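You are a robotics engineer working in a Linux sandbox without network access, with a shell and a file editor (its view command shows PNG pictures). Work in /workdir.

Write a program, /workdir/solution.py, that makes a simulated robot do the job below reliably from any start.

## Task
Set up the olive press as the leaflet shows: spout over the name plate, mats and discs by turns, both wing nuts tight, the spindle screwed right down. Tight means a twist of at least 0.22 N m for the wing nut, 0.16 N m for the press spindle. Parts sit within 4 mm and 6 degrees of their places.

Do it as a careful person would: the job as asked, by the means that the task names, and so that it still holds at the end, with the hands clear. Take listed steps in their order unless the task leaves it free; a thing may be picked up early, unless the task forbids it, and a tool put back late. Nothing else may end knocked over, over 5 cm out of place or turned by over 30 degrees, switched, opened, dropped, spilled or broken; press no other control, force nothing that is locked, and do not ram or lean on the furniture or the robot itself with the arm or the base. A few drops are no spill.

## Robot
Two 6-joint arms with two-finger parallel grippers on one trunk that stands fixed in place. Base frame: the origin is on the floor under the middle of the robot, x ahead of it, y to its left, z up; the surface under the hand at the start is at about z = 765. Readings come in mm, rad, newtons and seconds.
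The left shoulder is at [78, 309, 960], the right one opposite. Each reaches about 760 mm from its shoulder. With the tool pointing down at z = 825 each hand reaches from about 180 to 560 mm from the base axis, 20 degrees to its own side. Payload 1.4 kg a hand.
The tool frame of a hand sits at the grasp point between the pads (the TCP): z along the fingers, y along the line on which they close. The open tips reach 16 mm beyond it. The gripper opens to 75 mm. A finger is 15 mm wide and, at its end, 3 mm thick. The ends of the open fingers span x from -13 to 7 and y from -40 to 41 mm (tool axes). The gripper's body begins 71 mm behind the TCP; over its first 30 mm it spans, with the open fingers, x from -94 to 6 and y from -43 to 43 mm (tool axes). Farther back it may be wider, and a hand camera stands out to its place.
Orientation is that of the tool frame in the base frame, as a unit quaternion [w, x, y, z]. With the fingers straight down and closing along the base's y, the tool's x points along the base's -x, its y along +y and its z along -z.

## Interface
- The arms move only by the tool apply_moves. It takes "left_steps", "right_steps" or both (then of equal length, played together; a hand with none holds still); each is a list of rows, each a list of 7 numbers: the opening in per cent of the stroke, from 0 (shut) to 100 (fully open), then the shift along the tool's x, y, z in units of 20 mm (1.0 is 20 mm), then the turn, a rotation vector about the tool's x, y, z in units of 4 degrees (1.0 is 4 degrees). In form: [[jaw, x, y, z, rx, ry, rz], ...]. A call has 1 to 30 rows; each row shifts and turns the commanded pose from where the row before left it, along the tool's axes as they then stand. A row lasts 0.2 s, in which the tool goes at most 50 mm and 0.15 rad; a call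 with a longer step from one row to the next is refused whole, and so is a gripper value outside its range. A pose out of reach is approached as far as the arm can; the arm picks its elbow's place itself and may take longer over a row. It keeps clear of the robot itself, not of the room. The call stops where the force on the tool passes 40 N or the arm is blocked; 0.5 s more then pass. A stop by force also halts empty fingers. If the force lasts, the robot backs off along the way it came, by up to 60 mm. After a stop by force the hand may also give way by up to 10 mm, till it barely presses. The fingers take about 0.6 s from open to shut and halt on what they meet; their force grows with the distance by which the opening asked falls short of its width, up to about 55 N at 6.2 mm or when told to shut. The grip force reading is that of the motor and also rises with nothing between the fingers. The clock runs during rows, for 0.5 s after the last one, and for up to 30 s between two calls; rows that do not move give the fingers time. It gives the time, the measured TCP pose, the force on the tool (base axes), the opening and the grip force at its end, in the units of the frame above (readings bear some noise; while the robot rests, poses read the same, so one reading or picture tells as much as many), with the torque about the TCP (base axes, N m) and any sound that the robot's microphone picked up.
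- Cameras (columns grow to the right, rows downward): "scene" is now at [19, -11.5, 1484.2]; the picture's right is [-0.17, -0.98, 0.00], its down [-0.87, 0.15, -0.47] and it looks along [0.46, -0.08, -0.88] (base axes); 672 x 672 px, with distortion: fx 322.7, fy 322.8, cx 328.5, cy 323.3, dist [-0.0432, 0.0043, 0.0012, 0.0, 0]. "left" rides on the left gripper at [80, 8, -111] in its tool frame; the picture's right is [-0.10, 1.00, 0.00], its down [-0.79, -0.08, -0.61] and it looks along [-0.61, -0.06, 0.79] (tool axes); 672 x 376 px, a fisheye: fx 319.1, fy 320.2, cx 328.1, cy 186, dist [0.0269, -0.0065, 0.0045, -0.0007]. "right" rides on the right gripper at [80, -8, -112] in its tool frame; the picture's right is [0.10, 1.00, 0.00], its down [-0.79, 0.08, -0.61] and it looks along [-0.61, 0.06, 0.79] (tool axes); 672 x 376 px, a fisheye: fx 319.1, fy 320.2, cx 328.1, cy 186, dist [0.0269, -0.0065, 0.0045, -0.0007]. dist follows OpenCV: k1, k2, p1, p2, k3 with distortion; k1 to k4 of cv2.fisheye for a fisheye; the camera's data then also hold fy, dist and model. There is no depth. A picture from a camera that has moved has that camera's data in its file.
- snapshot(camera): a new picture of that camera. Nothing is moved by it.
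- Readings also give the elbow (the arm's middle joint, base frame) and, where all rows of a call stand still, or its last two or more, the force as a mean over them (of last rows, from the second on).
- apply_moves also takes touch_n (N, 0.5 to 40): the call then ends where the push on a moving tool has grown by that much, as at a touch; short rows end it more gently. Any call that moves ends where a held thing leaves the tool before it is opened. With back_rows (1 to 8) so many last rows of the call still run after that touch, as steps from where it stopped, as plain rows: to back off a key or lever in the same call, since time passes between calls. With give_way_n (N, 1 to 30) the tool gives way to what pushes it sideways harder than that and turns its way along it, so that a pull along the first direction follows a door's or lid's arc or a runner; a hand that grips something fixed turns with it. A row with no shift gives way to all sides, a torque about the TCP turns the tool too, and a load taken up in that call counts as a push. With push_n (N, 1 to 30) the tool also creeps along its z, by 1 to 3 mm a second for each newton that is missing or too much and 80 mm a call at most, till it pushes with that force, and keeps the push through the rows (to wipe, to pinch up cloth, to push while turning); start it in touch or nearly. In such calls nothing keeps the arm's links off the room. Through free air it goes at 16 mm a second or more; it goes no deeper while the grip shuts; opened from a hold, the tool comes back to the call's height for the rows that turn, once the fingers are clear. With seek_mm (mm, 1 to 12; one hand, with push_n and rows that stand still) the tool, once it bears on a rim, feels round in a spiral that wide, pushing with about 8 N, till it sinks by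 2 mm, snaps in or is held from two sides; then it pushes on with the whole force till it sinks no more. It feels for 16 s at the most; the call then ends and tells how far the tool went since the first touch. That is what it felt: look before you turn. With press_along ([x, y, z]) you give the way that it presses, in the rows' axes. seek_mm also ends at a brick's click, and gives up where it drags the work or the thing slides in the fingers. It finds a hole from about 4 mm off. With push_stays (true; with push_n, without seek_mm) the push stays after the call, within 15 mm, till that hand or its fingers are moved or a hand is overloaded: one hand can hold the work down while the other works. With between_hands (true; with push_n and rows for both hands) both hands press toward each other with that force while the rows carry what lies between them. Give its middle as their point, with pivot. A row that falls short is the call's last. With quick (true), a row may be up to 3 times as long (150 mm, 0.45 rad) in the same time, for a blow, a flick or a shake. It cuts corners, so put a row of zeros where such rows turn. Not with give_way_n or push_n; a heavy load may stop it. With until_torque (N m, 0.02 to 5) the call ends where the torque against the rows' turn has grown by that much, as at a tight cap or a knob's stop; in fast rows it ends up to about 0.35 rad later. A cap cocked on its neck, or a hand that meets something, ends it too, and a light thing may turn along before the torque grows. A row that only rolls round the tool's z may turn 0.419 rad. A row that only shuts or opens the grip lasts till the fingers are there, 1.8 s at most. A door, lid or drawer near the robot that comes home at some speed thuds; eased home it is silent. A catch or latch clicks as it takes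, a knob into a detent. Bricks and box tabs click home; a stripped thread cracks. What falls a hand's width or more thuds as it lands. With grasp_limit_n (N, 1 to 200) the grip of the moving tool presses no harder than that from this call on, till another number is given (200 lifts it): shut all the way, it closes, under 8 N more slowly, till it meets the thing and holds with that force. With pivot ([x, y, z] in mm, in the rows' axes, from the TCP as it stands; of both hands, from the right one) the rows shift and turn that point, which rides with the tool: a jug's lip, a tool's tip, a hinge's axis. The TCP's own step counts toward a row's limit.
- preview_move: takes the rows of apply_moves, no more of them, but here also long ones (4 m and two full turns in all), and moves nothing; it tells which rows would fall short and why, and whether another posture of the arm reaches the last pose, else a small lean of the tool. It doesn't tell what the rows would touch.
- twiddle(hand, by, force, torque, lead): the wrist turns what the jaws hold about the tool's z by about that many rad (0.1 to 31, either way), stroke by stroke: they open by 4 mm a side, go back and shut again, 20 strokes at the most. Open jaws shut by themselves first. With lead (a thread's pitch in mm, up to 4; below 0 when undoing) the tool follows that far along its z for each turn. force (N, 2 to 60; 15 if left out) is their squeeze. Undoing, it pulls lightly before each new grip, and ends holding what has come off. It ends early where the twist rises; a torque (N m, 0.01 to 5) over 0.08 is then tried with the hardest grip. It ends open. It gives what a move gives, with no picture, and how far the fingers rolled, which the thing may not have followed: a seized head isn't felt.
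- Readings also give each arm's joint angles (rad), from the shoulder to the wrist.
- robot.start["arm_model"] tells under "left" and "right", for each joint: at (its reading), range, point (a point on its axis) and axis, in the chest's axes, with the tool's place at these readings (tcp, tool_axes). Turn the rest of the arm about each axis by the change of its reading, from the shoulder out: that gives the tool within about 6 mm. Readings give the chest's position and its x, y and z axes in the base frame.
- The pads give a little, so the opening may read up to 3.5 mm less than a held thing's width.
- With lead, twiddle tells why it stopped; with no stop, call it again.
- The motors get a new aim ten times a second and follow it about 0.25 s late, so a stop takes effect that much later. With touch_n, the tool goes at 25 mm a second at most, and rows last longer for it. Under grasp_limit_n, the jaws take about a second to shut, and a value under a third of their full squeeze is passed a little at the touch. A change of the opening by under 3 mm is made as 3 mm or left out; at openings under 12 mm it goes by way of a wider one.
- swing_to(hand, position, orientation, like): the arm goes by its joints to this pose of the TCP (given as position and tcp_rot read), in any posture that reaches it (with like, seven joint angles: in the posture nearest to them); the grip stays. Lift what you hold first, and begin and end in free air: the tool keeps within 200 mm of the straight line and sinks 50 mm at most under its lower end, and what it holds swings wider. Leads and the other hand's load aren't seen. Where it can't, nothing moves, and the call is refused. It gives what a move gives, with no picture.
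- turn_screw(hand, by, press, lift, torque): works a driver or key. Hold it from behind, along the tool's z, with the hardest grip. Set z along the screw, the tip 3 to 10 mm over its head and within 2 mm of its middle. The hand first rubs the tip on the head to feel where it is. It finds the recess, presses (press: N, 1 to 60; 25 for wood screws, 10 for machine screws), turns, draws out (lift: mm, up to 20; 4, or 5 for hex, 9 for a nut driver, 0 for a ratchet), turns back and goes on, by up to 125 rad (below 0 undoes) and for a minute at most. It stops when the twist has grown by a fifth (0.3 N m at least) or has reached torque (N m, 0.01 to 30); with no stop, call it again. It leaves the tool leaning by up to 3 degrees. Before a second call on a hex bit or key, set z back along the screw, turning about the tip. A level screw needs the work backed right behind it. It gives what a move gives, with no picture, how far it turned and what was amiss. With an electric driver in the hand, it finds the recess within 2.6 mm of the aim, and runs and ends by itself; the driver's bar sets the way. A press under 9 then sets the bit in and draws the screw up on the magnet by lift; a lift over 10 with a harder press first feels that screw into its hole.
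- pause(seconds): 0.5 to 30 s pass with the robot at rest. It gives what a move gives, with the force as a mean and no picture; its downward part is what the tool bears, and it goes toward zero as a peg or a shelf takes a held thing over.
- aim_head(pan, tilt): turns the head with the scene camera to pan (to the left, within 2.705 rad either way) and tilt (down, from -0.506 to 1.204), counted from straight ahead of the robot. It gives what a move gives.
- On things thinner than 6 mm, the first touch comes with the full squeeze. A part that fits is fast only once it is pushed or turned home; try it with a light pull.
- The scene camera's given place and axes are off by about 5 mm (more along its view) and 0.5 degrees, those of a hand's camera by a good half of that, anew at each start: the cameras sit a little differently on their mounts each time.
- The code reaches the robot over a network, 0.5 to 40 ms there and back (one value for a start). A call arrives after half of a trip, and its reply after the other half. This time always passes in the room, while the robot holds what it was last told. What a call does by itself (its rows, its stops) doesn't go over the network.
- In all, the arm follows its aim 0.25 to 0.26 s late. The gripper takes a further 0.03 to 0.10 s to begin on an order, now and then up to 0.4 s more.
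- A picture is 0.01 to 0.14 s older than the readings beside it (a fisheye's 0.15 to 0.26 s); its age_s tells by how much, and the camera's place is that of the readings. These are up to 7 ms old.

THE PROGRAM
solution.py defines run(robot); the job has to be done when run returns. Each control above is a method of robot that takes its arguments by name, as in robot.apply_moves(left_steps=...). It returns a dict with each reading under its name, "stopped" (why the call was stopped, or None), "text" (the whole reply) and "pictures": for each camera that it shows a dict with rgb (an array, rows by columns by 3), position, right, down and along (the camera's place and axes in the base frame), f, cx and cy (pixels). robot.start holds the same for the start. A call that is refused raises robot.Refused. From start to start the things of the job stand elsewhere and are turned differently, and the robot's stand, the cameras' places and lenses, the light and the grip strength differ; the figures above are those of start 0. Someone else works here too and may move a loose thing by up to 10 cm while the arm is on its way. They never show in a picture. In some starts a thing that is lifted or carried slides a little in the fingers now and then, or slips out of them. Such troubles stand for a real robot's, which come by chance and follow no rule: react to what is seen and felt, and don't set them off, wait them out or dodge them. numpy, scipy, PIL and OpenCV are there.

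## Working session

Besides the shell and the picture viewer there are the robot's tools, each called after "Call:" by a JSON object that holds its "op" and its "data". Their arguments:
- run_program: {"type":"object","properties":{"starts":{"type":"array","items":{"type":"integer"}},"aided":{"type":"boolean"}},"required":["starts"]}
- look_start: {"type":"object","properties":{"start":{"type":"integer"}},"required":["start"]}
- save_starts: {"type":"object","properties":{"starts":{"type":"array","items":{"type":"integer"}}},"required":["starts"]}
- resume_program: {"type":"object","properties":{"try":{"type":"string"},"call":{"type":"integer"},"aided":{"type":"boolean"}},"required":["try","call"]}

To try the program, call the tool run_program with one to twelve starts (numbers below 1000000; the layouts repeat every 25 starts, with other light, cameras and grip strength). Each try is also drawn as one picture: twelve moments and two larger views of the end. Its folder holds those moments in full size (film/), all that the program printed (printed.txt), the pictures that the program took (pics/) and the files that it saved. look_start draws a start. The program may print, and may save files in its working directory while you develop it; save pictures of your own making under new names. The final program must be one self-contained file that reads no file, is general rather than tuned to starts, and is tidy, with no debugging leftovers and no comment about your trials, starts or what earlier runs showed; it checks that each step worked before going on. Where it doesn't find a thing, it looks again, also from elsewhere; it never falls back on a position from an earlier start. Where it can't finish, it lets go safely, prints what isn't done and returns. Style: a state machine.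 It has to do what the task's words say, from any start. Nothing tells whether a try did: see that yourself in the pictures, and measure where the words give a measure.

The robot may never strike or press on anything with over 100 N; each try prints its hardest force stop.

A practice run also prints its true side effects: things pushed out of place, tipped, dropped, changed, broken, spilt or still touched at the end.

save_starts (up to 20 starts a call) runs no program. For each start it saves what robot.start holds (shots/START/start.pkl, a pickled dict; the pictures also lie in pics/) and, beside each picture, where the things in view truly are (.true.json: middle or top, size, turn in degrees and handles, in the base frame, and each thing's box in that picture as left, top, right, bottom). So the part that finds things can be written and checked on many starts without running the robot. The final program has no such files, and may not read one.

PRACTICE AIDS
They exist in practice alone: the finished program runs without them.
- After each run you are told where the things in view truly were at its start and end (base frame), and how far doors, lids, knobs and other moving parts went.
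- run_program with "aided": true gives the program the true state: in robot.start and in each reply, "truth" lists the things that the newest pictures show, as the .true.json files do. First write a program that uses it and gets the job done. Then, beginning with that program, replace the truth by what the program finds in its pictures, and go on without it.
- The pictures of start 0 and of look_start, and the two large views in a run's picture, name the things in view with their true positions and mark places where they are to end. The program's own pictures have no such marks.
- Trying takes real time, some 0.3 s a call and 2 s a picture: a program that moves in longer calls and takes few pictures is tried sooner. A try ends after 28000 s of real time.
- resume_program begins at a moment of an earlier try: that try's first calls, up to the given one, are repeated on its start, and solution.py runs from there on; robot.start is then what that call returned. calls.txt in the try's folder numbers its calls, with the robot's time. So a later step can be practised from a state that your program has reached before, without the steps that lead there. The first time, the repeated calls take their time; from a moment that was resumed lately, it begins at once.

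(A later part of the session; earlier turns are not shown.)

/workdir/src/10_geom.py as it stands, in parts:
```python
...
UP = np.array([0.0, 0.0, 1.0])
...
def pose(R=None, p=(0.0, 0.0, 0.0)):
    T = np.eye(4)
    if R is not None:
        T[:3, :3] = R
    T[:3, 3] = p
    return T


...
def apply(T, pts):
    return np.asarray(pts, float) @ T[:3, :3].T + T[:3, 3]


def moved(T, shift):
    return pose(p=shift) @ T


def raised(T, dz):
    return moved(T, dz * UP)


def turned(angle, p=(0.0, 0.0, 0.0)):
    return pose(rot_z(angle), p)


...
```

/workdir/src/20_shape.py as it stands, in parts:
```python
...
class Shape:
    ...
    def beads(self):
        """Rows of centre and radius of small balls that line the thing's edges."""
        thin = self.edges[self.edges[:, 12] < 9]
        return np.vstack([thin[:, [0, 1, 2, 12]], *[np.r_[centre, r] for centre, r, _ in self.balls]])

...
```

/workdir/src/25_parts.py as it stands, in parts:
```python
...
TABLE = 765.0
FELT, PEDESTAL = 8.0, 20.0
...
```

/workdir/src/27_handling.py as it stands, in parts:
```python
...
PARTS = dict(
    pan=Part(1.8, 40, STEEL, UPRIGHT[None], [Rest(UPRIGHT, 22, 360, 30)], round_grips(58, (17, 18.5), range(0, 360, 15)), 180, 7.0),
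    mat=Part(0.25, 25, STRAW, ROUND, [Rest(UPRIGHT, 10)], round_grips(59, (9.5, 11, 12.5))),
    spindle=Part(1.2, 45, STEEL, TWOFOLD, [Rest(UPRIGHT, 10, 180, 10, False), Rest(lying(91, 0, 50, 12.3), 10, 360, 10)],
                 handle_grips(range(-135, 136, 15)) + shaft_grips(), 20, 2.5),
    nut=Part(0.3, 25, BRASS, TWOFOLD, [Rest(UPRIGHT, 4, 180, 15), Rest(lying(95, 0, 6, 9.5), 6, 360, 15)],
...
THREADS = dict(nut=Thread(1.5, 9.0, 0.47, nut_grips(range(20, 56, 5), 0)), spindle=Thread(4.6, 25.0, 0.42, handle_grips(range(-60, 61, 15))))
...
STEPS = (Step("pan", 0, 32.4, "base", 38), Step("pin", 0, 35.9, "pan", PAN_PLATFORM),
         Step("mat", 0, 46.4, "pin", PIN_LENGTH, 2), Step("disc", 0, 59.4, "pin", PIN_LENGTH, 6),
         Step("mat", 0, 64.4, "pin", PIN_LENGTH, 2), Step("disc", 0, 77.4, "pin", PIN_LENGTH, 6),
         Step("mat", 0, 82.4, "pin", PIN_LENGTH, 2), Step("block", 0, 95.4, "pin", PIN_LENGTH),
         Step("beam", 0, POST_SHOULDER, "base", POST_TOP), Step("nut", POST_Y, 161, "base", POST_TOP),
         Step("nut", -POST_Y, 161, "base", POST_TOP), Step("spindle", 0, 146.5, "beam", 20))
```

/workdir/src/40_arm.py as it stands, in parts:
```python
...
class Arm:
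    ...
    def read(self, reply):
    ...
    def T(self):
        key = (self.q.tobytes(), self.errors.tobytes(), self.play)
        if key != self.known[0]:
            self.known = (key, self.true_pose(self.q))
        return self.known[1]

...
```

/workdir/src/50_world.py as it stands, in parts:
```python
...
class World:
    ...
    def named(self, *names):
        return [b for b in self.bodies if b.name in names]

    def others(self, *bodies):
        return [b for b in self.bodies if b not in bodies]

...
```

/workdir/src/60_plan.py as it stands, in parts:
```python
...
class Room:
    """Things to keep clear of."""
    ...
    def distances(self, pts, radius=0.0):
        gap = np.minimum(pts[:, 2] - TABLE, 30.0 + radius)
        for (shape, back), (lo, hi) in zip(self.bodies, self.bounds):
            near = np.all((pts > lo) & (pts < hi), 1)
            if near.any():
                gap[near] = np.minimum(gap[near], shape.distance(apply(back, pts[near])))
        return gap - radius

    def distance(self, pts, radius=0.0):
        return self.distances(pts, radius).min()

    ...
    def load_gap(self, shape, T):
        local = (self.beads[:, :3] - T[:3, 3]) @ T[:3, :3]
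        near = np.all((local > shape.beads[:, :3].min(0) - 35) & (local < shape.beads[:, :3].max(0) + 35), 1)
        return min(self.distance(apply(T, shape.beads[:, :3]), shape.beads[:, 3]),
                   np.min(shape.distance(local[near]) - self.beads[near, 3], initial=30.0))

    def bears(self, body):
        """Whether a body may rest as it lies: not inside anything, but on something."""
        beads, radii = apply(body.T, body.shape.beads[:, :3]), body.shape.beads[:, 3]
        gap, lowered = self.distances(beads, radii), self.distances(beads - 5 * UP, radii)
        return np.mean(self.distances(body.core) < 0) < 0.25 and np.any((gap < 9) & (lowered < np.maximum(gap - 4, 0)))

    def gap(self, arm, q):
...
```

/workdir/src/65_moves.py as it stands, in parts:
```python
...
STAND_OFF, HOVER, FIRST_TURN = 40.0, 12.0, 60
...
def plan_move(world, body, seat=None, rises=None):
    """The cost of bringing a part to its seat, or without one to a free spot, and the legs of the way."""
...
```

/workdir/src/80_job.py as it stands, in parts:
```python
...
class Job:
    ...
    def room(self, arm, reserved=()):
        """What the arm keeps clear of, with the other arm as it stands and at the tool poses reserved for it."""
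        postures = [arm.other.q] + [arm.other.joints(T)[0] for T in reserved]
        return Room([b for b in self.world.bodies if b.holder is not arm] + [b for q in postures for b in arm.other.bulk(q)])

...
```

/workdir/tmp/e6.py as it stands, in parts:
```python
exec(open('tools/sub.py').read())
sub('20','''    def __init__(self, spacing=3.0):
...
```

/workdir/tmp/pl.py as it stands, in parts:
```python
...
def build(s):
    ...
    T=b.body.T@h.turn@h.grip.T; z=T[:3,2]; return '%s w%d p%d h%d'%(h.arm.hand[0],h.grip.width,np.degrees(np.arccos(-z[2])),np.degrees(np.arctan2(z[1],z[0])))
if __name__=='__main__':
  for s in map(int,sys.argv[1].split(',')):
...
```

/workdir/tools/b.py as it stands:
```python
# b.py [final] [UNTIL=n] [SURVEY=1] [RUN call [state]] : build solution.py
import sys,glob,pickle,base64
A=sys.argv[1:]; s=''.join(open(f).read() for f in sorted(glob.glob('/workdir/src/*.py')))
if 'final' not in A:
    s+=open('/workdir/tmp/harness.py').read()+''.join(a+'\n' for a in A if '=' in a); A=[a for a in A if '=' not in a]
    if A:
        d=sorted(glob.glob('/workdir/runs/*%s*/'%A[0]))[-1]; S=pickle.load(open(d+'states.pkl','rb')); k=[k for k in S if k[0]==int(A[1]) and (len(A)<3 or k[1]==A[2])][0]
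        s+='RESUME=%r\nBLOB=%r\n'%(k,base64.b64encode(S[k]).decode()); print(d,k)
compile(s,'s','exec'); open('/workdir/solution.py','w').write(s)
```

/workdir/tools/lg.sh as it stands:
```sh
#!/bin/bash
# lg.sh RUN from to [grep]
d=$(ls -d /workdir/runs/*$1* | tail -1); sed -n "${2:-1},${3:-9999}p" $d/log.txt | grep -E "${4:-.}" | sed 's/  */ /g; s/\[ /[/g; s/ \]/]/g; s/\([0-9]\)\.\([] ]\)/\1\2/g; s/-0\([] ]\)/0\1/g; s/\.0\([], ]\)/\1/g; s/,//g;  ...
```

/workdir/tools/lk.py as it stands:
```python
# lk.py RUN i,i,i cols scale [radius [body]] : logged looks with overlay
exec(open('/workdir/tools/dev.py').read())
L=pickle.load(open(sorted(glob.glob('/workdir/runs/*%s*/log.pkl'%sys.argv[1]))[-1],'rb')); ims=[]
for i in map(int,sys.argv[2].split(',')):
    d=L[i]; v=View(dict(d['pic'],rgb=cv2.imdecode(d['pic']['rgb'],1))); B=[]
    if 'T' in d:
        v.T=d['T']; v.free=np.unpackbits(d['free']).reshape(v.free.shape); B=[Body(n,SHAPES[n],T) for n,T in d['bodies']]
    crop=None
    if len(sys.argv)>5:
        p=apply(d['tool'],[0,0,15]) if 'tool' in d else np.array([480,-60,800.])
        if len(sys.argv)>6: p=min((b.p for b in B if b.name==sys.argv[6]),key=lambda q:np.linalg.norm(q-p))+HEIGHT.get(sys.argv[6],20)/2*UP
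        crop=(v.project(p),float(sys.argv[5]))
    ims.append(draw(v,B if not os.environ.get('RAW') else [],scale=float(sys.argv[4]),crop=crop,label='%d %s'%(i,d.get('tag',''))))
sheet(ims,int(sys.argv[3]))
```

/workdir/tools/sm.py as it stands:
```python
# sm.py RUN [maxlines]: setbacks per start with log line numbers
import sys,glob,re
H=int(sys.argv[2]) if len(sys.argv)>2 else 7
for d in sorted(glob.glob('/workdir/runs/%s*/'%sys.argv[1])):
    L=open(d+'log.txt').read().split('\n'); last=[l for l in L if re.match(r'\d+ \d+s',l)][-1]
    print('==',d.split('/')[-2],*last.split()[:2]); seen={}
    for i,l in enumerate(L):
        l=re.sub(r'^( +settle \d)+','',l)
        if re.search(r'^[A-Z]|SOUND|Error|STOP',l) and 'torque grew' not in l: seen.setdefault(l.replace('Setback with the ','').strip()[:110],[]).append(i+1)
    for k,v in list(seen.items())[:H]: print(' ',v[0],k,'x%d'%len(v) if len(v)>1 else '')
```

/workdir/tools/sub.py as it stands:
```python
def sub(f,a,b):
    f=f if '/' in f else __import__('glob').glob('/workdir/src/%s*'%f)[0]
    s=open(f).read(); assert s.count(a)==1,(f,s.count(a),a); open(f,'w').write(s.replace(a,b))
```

```bash
cd /workdir; python tools/sm.py 027; grep -h -c "thread True" runs/027*/log.txt | xargs; for s in 75 79 81; do n=$(grep -n "PICK spindle" runs/027_start$s/log.txt | head -1 | cut -d: -f1); echo == $s; W=105 tools/lg.sh 027_start$s $n 999 | grep -v CARRY; done; cat tmp/o0 tmp/o1
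```

```text
== 027_start75 55 330s
== 027_start79 105 485s
  56 spindle: the fingers shut to 20 mm, not 15. 
== 027_start81 84 404s
  24 STOP 24 stopped in row 10 (left hand): the held thing left the tool; the commanded pose is now the measured on 
  25 beam: stopped in row 10 (left hand): the held thing left the tool; the commanded pose is now the measured one. 
  33 beam: the fingers shut to 39 mm, not 32. 
== 027_start89 76 426s
== 027_start92 74 398s
== 027_start96 73 385s
1 1 1 1 1 1
== 75
42 289s PICK spindle right w12 o28 p18 h-19
 [11]r spindle 0.70/108 d0.1/0.6 [598.3 -294.5 786.1] y46 t92.2 T [571 -277] z767 y-128 t91
 closed 10.3 miss [0.9 1.9 0.1]
 [12]r spindle 0.68/109 d0.7/7.3 [597.6 -294.8 817.5] y52 t91.9 T [572 -276] z802 y-129 t92
55 330s FIT spindle right w12 o28 p75 h73
 [13]r spindle 0.59/106 d0.9/2.3 [514.2 -62.1 928.5] y-12 t0.3 T [511 -63] z928 y167 t1
 [14]l spindle 0.65/31 d0.8/0.5 [513.8 -62.8 928.6] y-12 t0.1 T [511 -63] z928 y167 t1
 settle 4 lower True mouth [0.4 -0.4 5.3] from [0.9 -0.4 3.5] to [0.8 -0.5 0.5]
 wind r 60 tz 0.00 open 10.3
 thread True [512.2 -58 910] y-70 t0.3
== 79
67 384s PICK spindle right w15 o23 p2 h-155
 [19]r spindle 0.67/117 d1.5/1.7 [565.1 -230.7 782.7] y-9 t89.8 T [564 -261] z769 y-5 t90
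 closed 15.1 miss [1.1 -0.8 3.4]
 [20]r spindle 0.60/130 d4.4/1.6 [564 -231.8 806.7] y-9 t89.9 T [562 -263] z789 y-5 t90
81 435s SET_DOWN spindle right w17 o33 p2 h3
 [21]r spindle 0.71/129 d4.9/0.7 [364.8 -16.3 811.2] y-40 t92 T [348 -41] z799 y-39 t91
 [22]r spindle 0.73/121 d1.6/2.1 [359.5 -14.5 776] y-42 t90.3 T [343 -39] z764 y-40 t90
86 445s PICK spindle left w15 o31 p10 h60
 [23]l spindle 0.58/70 d1.6/1.1 [359.6 -16 775.5] y139 t89.5 T [343 -39] z764 y-40 t90
Setback with the spindle: the fingers shut to 20 mm not 15.
93 460s RECOVER spindle 
94 461s PICK spindle left w15 o31 p10 h56
 [24]l spindle 0.58/72 d1.1/4.3 [359.5 -15.7 774.4] y136 t88.7 T [344 -40] z760 y-39 t90
 closed 15.1 miss [0.7 -0.6 2]
 [25]l spindle 0.63/44 d3.8/0.5 [358.6 -17.3 795.7] y136 t88.9 T [342 -40] z782 y-40 t90
105 485s FIT spindle left w17 o33 p79 h-10
 [26]l spindle 0.69/44 d1.9/1 [503.4 -60.6 923.7] y-100 t1.8 T [505 -61] z922 y79 t2
 [27]r spindle 0.70/47 d1.3/1.1 [502.3 -60.4 923.1] y-101 t2.3 T [505 -61] z922 y79 t2
 settle 4 lower True mouth [0.2 -0.2 5.2] from [-0.4 -0.1 1.9] to [1.4 0.8 1.5]
 wind l 60 tz 0.01 open 15.1
 thread True [509.2 -61.1 911.6] y-160 t0.8
== 81
70 362s PICK spindle right w12 o20 p34 h19
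 [15]r spindle 0.62/103 d1.2/1.4 [600.6 -219.4 787.3] y-52 t92.9 T [577 -231] z767 y-59 t92
 closed 13.3 miss [1.1 -0.8 -0.9]
 [16]r spindle 0.64/117 d1.5/1.2 [604.2 -220.2 810.8] y-53 t92.8 T [580 -231] z792 y-59 t92
84 404s FIT spindle right w15 o31 p60 h31
 [17]r spindle 0.67/109 d1.7/3.3 [512.2 -65.6 922.1] y118 t3 T [512 -60] z921 y119 t2
 [18]l spindle 0.40/27 d1.4/1.1 [512 -66.5 923.1] y119 t3.4 T [512 -60] z921 y119 t2
 settle 4 lower False mouth [0.3 -0.4 4.9] from [-0.3 -0.2 2] to [4.5 3.1 4.5]
 [19]r spindle 0.69/110 d2.3/1.1 [510.4 -63.6 917.4] y119 t1.3 T [511 -59] z918 y120 t1
 [20]l spindle 0.34/25 d0.8/0.1 [510.2 -64.1 918.1] y119 t1.2 T [511 -59] z918 y120 t1
 settle 4 lower True mouth [0.3 -0.8 5] from [-0.2 0.9 1.5] to [1.6 -1.1 1.1]
 wind r 60 tz 0.01 open 10.3
 thread True [512.3 -65.4 910] y60 t1.0
50  5  spindle 1.8 F0.7[515, -235, 793]  beam 4.1 F0.6[271, 356, 793]  disc 1.9 F0.0
54  5  spindle 2.6 F1.8[554, -332, 796]  disc 0.0 F0.0
56  6  spindle 2.8 F1.8[515, -270, 792]  block 1.2 F0.0  disc 0.0 F0.1
62  5  block 5.0 F0.7[418, -231, 805]  beam 2.2 F0.7[428, -526, 783]  disc 0.0 F0.4
66  6  mat 0.6 F0.0  block 6.7 F2.8[574, 273, 798]  beam 3.8 F1.2[319, 379, 796]
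69  5  nut 3.0 F0.9[320, -238, 791]  block 1.0 F0.2
53  5  beam 1.6 F0.2  disc 0.0 F0.0
55  5  beam 2.3 F0.8[499, -476, 788]  disc 0.0 F0.3
61  6  block 1.8 F0.2  beam 4.0 F1.0[258, -198, 787]  disc 0.0 F0.0
63  5  spindle 1.7 F0.4  beam 3.4 F0.9[452, -522, 790]  disc 0.0 F0.6[547, -249, 774]
```

```bash
cd /workdir && W=115 tools/lg.sh 027_start81 18 50; OMP_NUM_THREADS=1 python tools/fd.py 025_start53 disc 1 5
```

```text
14 216s LOCATE beam 
 found disc [430.3 223.9 784.2] y1 t0.8
 found disc [521.7 123.5 783.9] y-1 t1.2
14 217s PICK beam left w32 o48 p50 h-91
 [6]l beam 0.60/116 d0.9/0.3 [327.7 -309.9 780.9] y178 t0.2 T [330 -306] z781 y-91 t0
 closed 31.4 miss [1.1 0.6 0.3]
 STOP 24 stopped in row 10 (left hand): the held thing left the tool; the commanded pose is now the measured one
Setback with the beam: stopped in row 10 (left hand): the held thing left the tool; the commanded pose is now the m
24 239s RECOVER beam 
25 240s LOCATE beam 
 [7]r base 0.60/94 tray 0.75/131 tray 0.77/205 
29 252s LOCATE beam 
 found beam [328 -305.9 781.6] y179 t0.4
29 258s PICK beam left w32 o48 p50 h-91
 [8]l beam 0.62/116 d1.3/0.4 [328.4 -306.9 781] y179 t0.1 T [331 -303] z781 y-91 t0
Setback with the beam: the fingers shut to 39 mm not 32.
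37 278s RECOVER beam 
38 279s PICK beam right w32 o48 p30 h89
 [9]r beam 0.77/115 d0.8/0.4 [328.3 -306.3 781.4] y178 t0.3 T [331 -303] z781 y-91 t0
 closed 31.4 miss [1.8 -0.3 -0.7]
 [10]r beam 0.48/99 d2.1/3.9 [334.1 -307.3 805.1] y179 t4 T [336 -305] z802 y-91 t1
51 310s CARRY beam 
52 317s FIT beam right w33 o49 p27 h89
 [11]r beam 0.66/100 d3.6/4.8 [512.8 -64.9 940.7] y-180 t4 T [513 -60] z924 y-90 t8
 [12]l beam 0.65/81 d3.7/4.1 [513.5 -66.6 937.5] y179 t8 T [513 -60] z924 y-90 t8
 settle 4 lower True mouth [0 0 30] from [0.5 0.8 3.5] to [0.8 -0.8 -0.6]
68 358s INSPECT beam 
 [13]l beam 0.61/92 d1.3/0.2 [511.6 -65.4 895.7] y180 t0.4 T [511 -61] z897 y-90 t0
 [14]r beam 0.68/112 d1.5/0.2 [510.3 -65 896.3] y180 t0.4 T [511 -61] z897 y-90 t0
70 362s PICK spindle right w12 o20 p34 h19
 [15]r spindle 0.62/103 d1.2/1.4 [600.6 -219.4 787.3] y-52 t92.9 T [577 -231] z767 y-59 t92
 closed 13.3 miss [1.1 -0.8 -0.9]
 [16]r spindle 0.64/117 d1.5/1.2 [604.2 -220.2 810.8] y-53 t92.8 T [580 -231] z792 y-59 t92
5.3 v2 [447. 225. 785.] t0 col 0.84
2.8 v2 [535. 124. 785.] t1 col 0.63
0.0 v4 [577. -72. 798.] t5 col 0.39
-0.1 v0 [ 549. -259.  771.] t3 col 0.89
```

```bash
cd /workdir && cat > tmp/ed.py <<'E'
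exec(open('tools/sub.py').read())
sub('60','''        beads, radii = apply(body.T, body.shape.beads[:, :3]), body.shape.beads[:, 3]
        gap, lowered = self.distances(beads, radii), self.distances(beads - 5 * UP, radii)
        return np.mean(self.distances(body.core) < 0) < 0.25 and np.any((gap < 9) & (lowered < np.maximum(gap - 4, 0)))
''','''        return np.mean(self.distances(body.core) < 0) < 0.25 and self.load_gap(body.shape, raised(body.T, -8)) < 1
''')
E
python tmp/ed.py; python tools/lk.py 027_start81 6,8,9,11 2 0.75; grep -n "" runs/027_start81/trace.txt | sed -n 9,26p | cut -c1-170
```

```text
9:16 l travel<go<pick rows22  pos[331.0, -257.1, 841.5] open 48.0 grip 0 F[-0.5, 2.0, -0.1] tz 0.01
10:18 l line<settle rows13  pos[330.5, -259.0, 817.3] open 48.0 grip 0 F[-0.8, 0.2, -0.2] tz -0.02
11:19 l line<settle rows10  pos[331.6, -259.5, 818.2] open 48.0 grip 0 F[1.4, -1.5, 0.0] tz 0.00
12:20 l line<close_on rows11  pos[331.6, -258.7, 800.9] open 48.0 grip 0 F[0.0, 0.5, 1.4] tz -0.01
13:21 l line<settle rows10  pos[331.3, -260.0, 799.6] open 48.0 grip 0 F[4.7, -7.3, -1.7] tz -0.05
14:22 l line<settle rows10  pos[333.3, -258.9, 800.7] open 48.0 grip 0 F[-0.2, 1.0, 0.1] tz 0.01
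15:23 l set_jaws<close_on<pick rows1 {'grasp_limit_n': 50} pos[333.3, -258.9, 800.7] open 31.4 grip 51 F[-0.3, 0.8, 0.2] tz 0.01
16:24 l line<pick rows10  pos[334.2, -262.7, 830.0] open 0.0 grip 35 F[0.5, -0.4, 0.0] tz 0.00
17:25 l set_jaws<recover rows1  pos[335.3, -262.9, 832.3] open 48.4 grip 0 F[2.2, -3.4, 0.4] tz 0.05
18:26 l travel<park<go<locate rows30  pos[420.1, 316.5, 958.5] open 48.4 grip 0 F[-1.5, -0.5, -0.3] tz 0.03
19:27 l travel<park<go<locate rows10  pos[254.0, 463.3, 990.0] open 48.4 grip 0 F[0.5, 0.3, -0.3] tz 0.00
20:28 r travel<go<locate rows12  pos[302.7, -259.0, 935.3] open 75.0 grip 0 F[0.2, -0.3, 0.7] tz 0.02
21:30 r travel<park<go<pick rows12  pos[262.7, -462.5, 987.9] open 75.0 grip 0 F[-0.7, 1.1, -1.8] tz -0.03
22:31 l travel<go<pick rows30  pos[272.3, -205.3, 881.1] open 48.4 grip 0 F[0.0, -2.9, 1.4] tz 0.08
23:32 l travel<go<pick rows7  pos[332.5, -256.1, 842.6] open 48.4 grip 0 F[-2.3, 1.6, 0.9] tz 0.03
24:34 l line<settle rows13  pos[335.1, -255.7, 819.4] open 48.4 grip 0 F[2.8, -3.9, 0.0] tz 0.02
25:35 l line<settle rows10  pos[334.2, -256.1, 815.9] open 48.4 grip 0 F[-0.3, 0.5, -0.5] tz -0.03
26:36 l line<close_on rows11  pos[333.2, -255.0, 796.6] open 48.4 grip 0 F[-1.2, 0.7, 1.2] tz 0.03
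```

View /workdir/tmp/m.png

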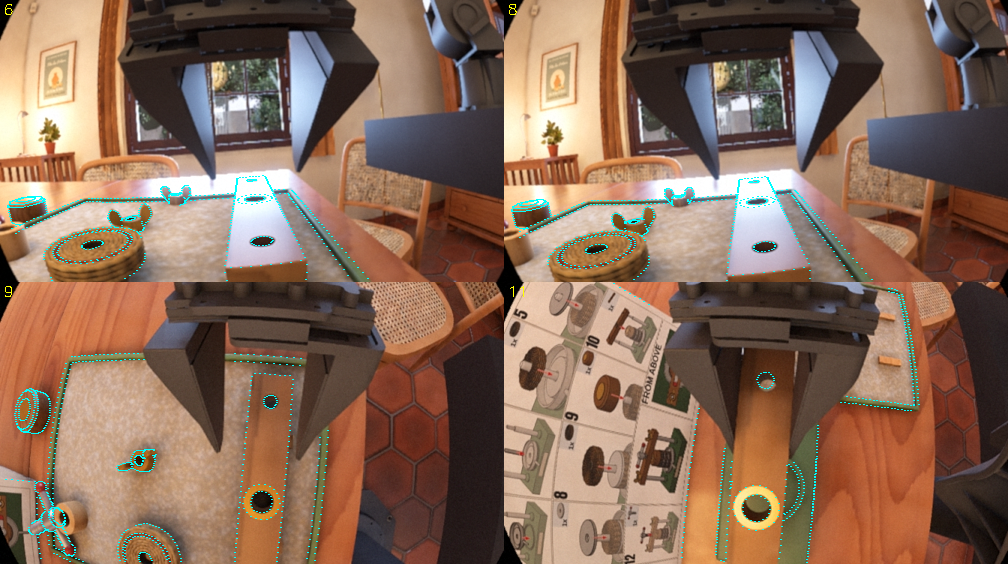

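```bash
cd /workdir && python tools/b.py && cat > tmp/dr.py <<'E'
exec(open('/workdir/tmp/pl.py').read().replace("__name__=='__main__'","0"))
rng=np.random.default_rng(0)
for k,ri in [('nut',1),('nut',0),('pin',1),('block',1),('block',2),('beam',2),('beam',1),('disc',0),('mat',0),('pan',0),('spindle',1)]:
    if len(sys.argv)>1 and k not in sys.argv[1]: continue
    out='%s %d:'%(k,ri)
    for n in range(8):
        W,B=build(10); fitted=[]
        for st in STEPS:
            seat=B.T@pose(p=(0,st.y,st.z)); b=[b for b in W.named(st.name) if b not in fitted][0]
            if st.name==k: break
            b.T=raised(seat,-THREADS[st.name].length) if st.name in THREADS else seat; fitted.append(b)
        on=[x for x in [B]+fitted if x.name==st.onto][0]; room=Room(W.others(b))
        while 1:
            p=np.array([rng.uniform(280,600),rng.uniform(-350,250),TABLE]); p[2]+=FELT*(room.distance(p[None]+4*UP)<0)
            b.T=moved(turned(rng.uniform(0,6.28))@PARTS[k].rests[ri].T,p)
            if room.load_gap(b.shape,raised(b.T,4))>2: break
        t0=time.time(); c,ch=plan_move(W,b,seat,(st.drop,on.p[2]+st.mouth-seat[2,3]+HOVER)); out+=' %d,%d:%.0f/%d%s'%(*p[:2],c,len(ch),' T%d'%(time.time()-t0)*(time.time()-t0>15))
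    print(out,flush=True)
E
OMP_NUM_THREADS=1 python tmp/dr.py > tmp/o0 2>&1 &
```

```text
(no output)
```

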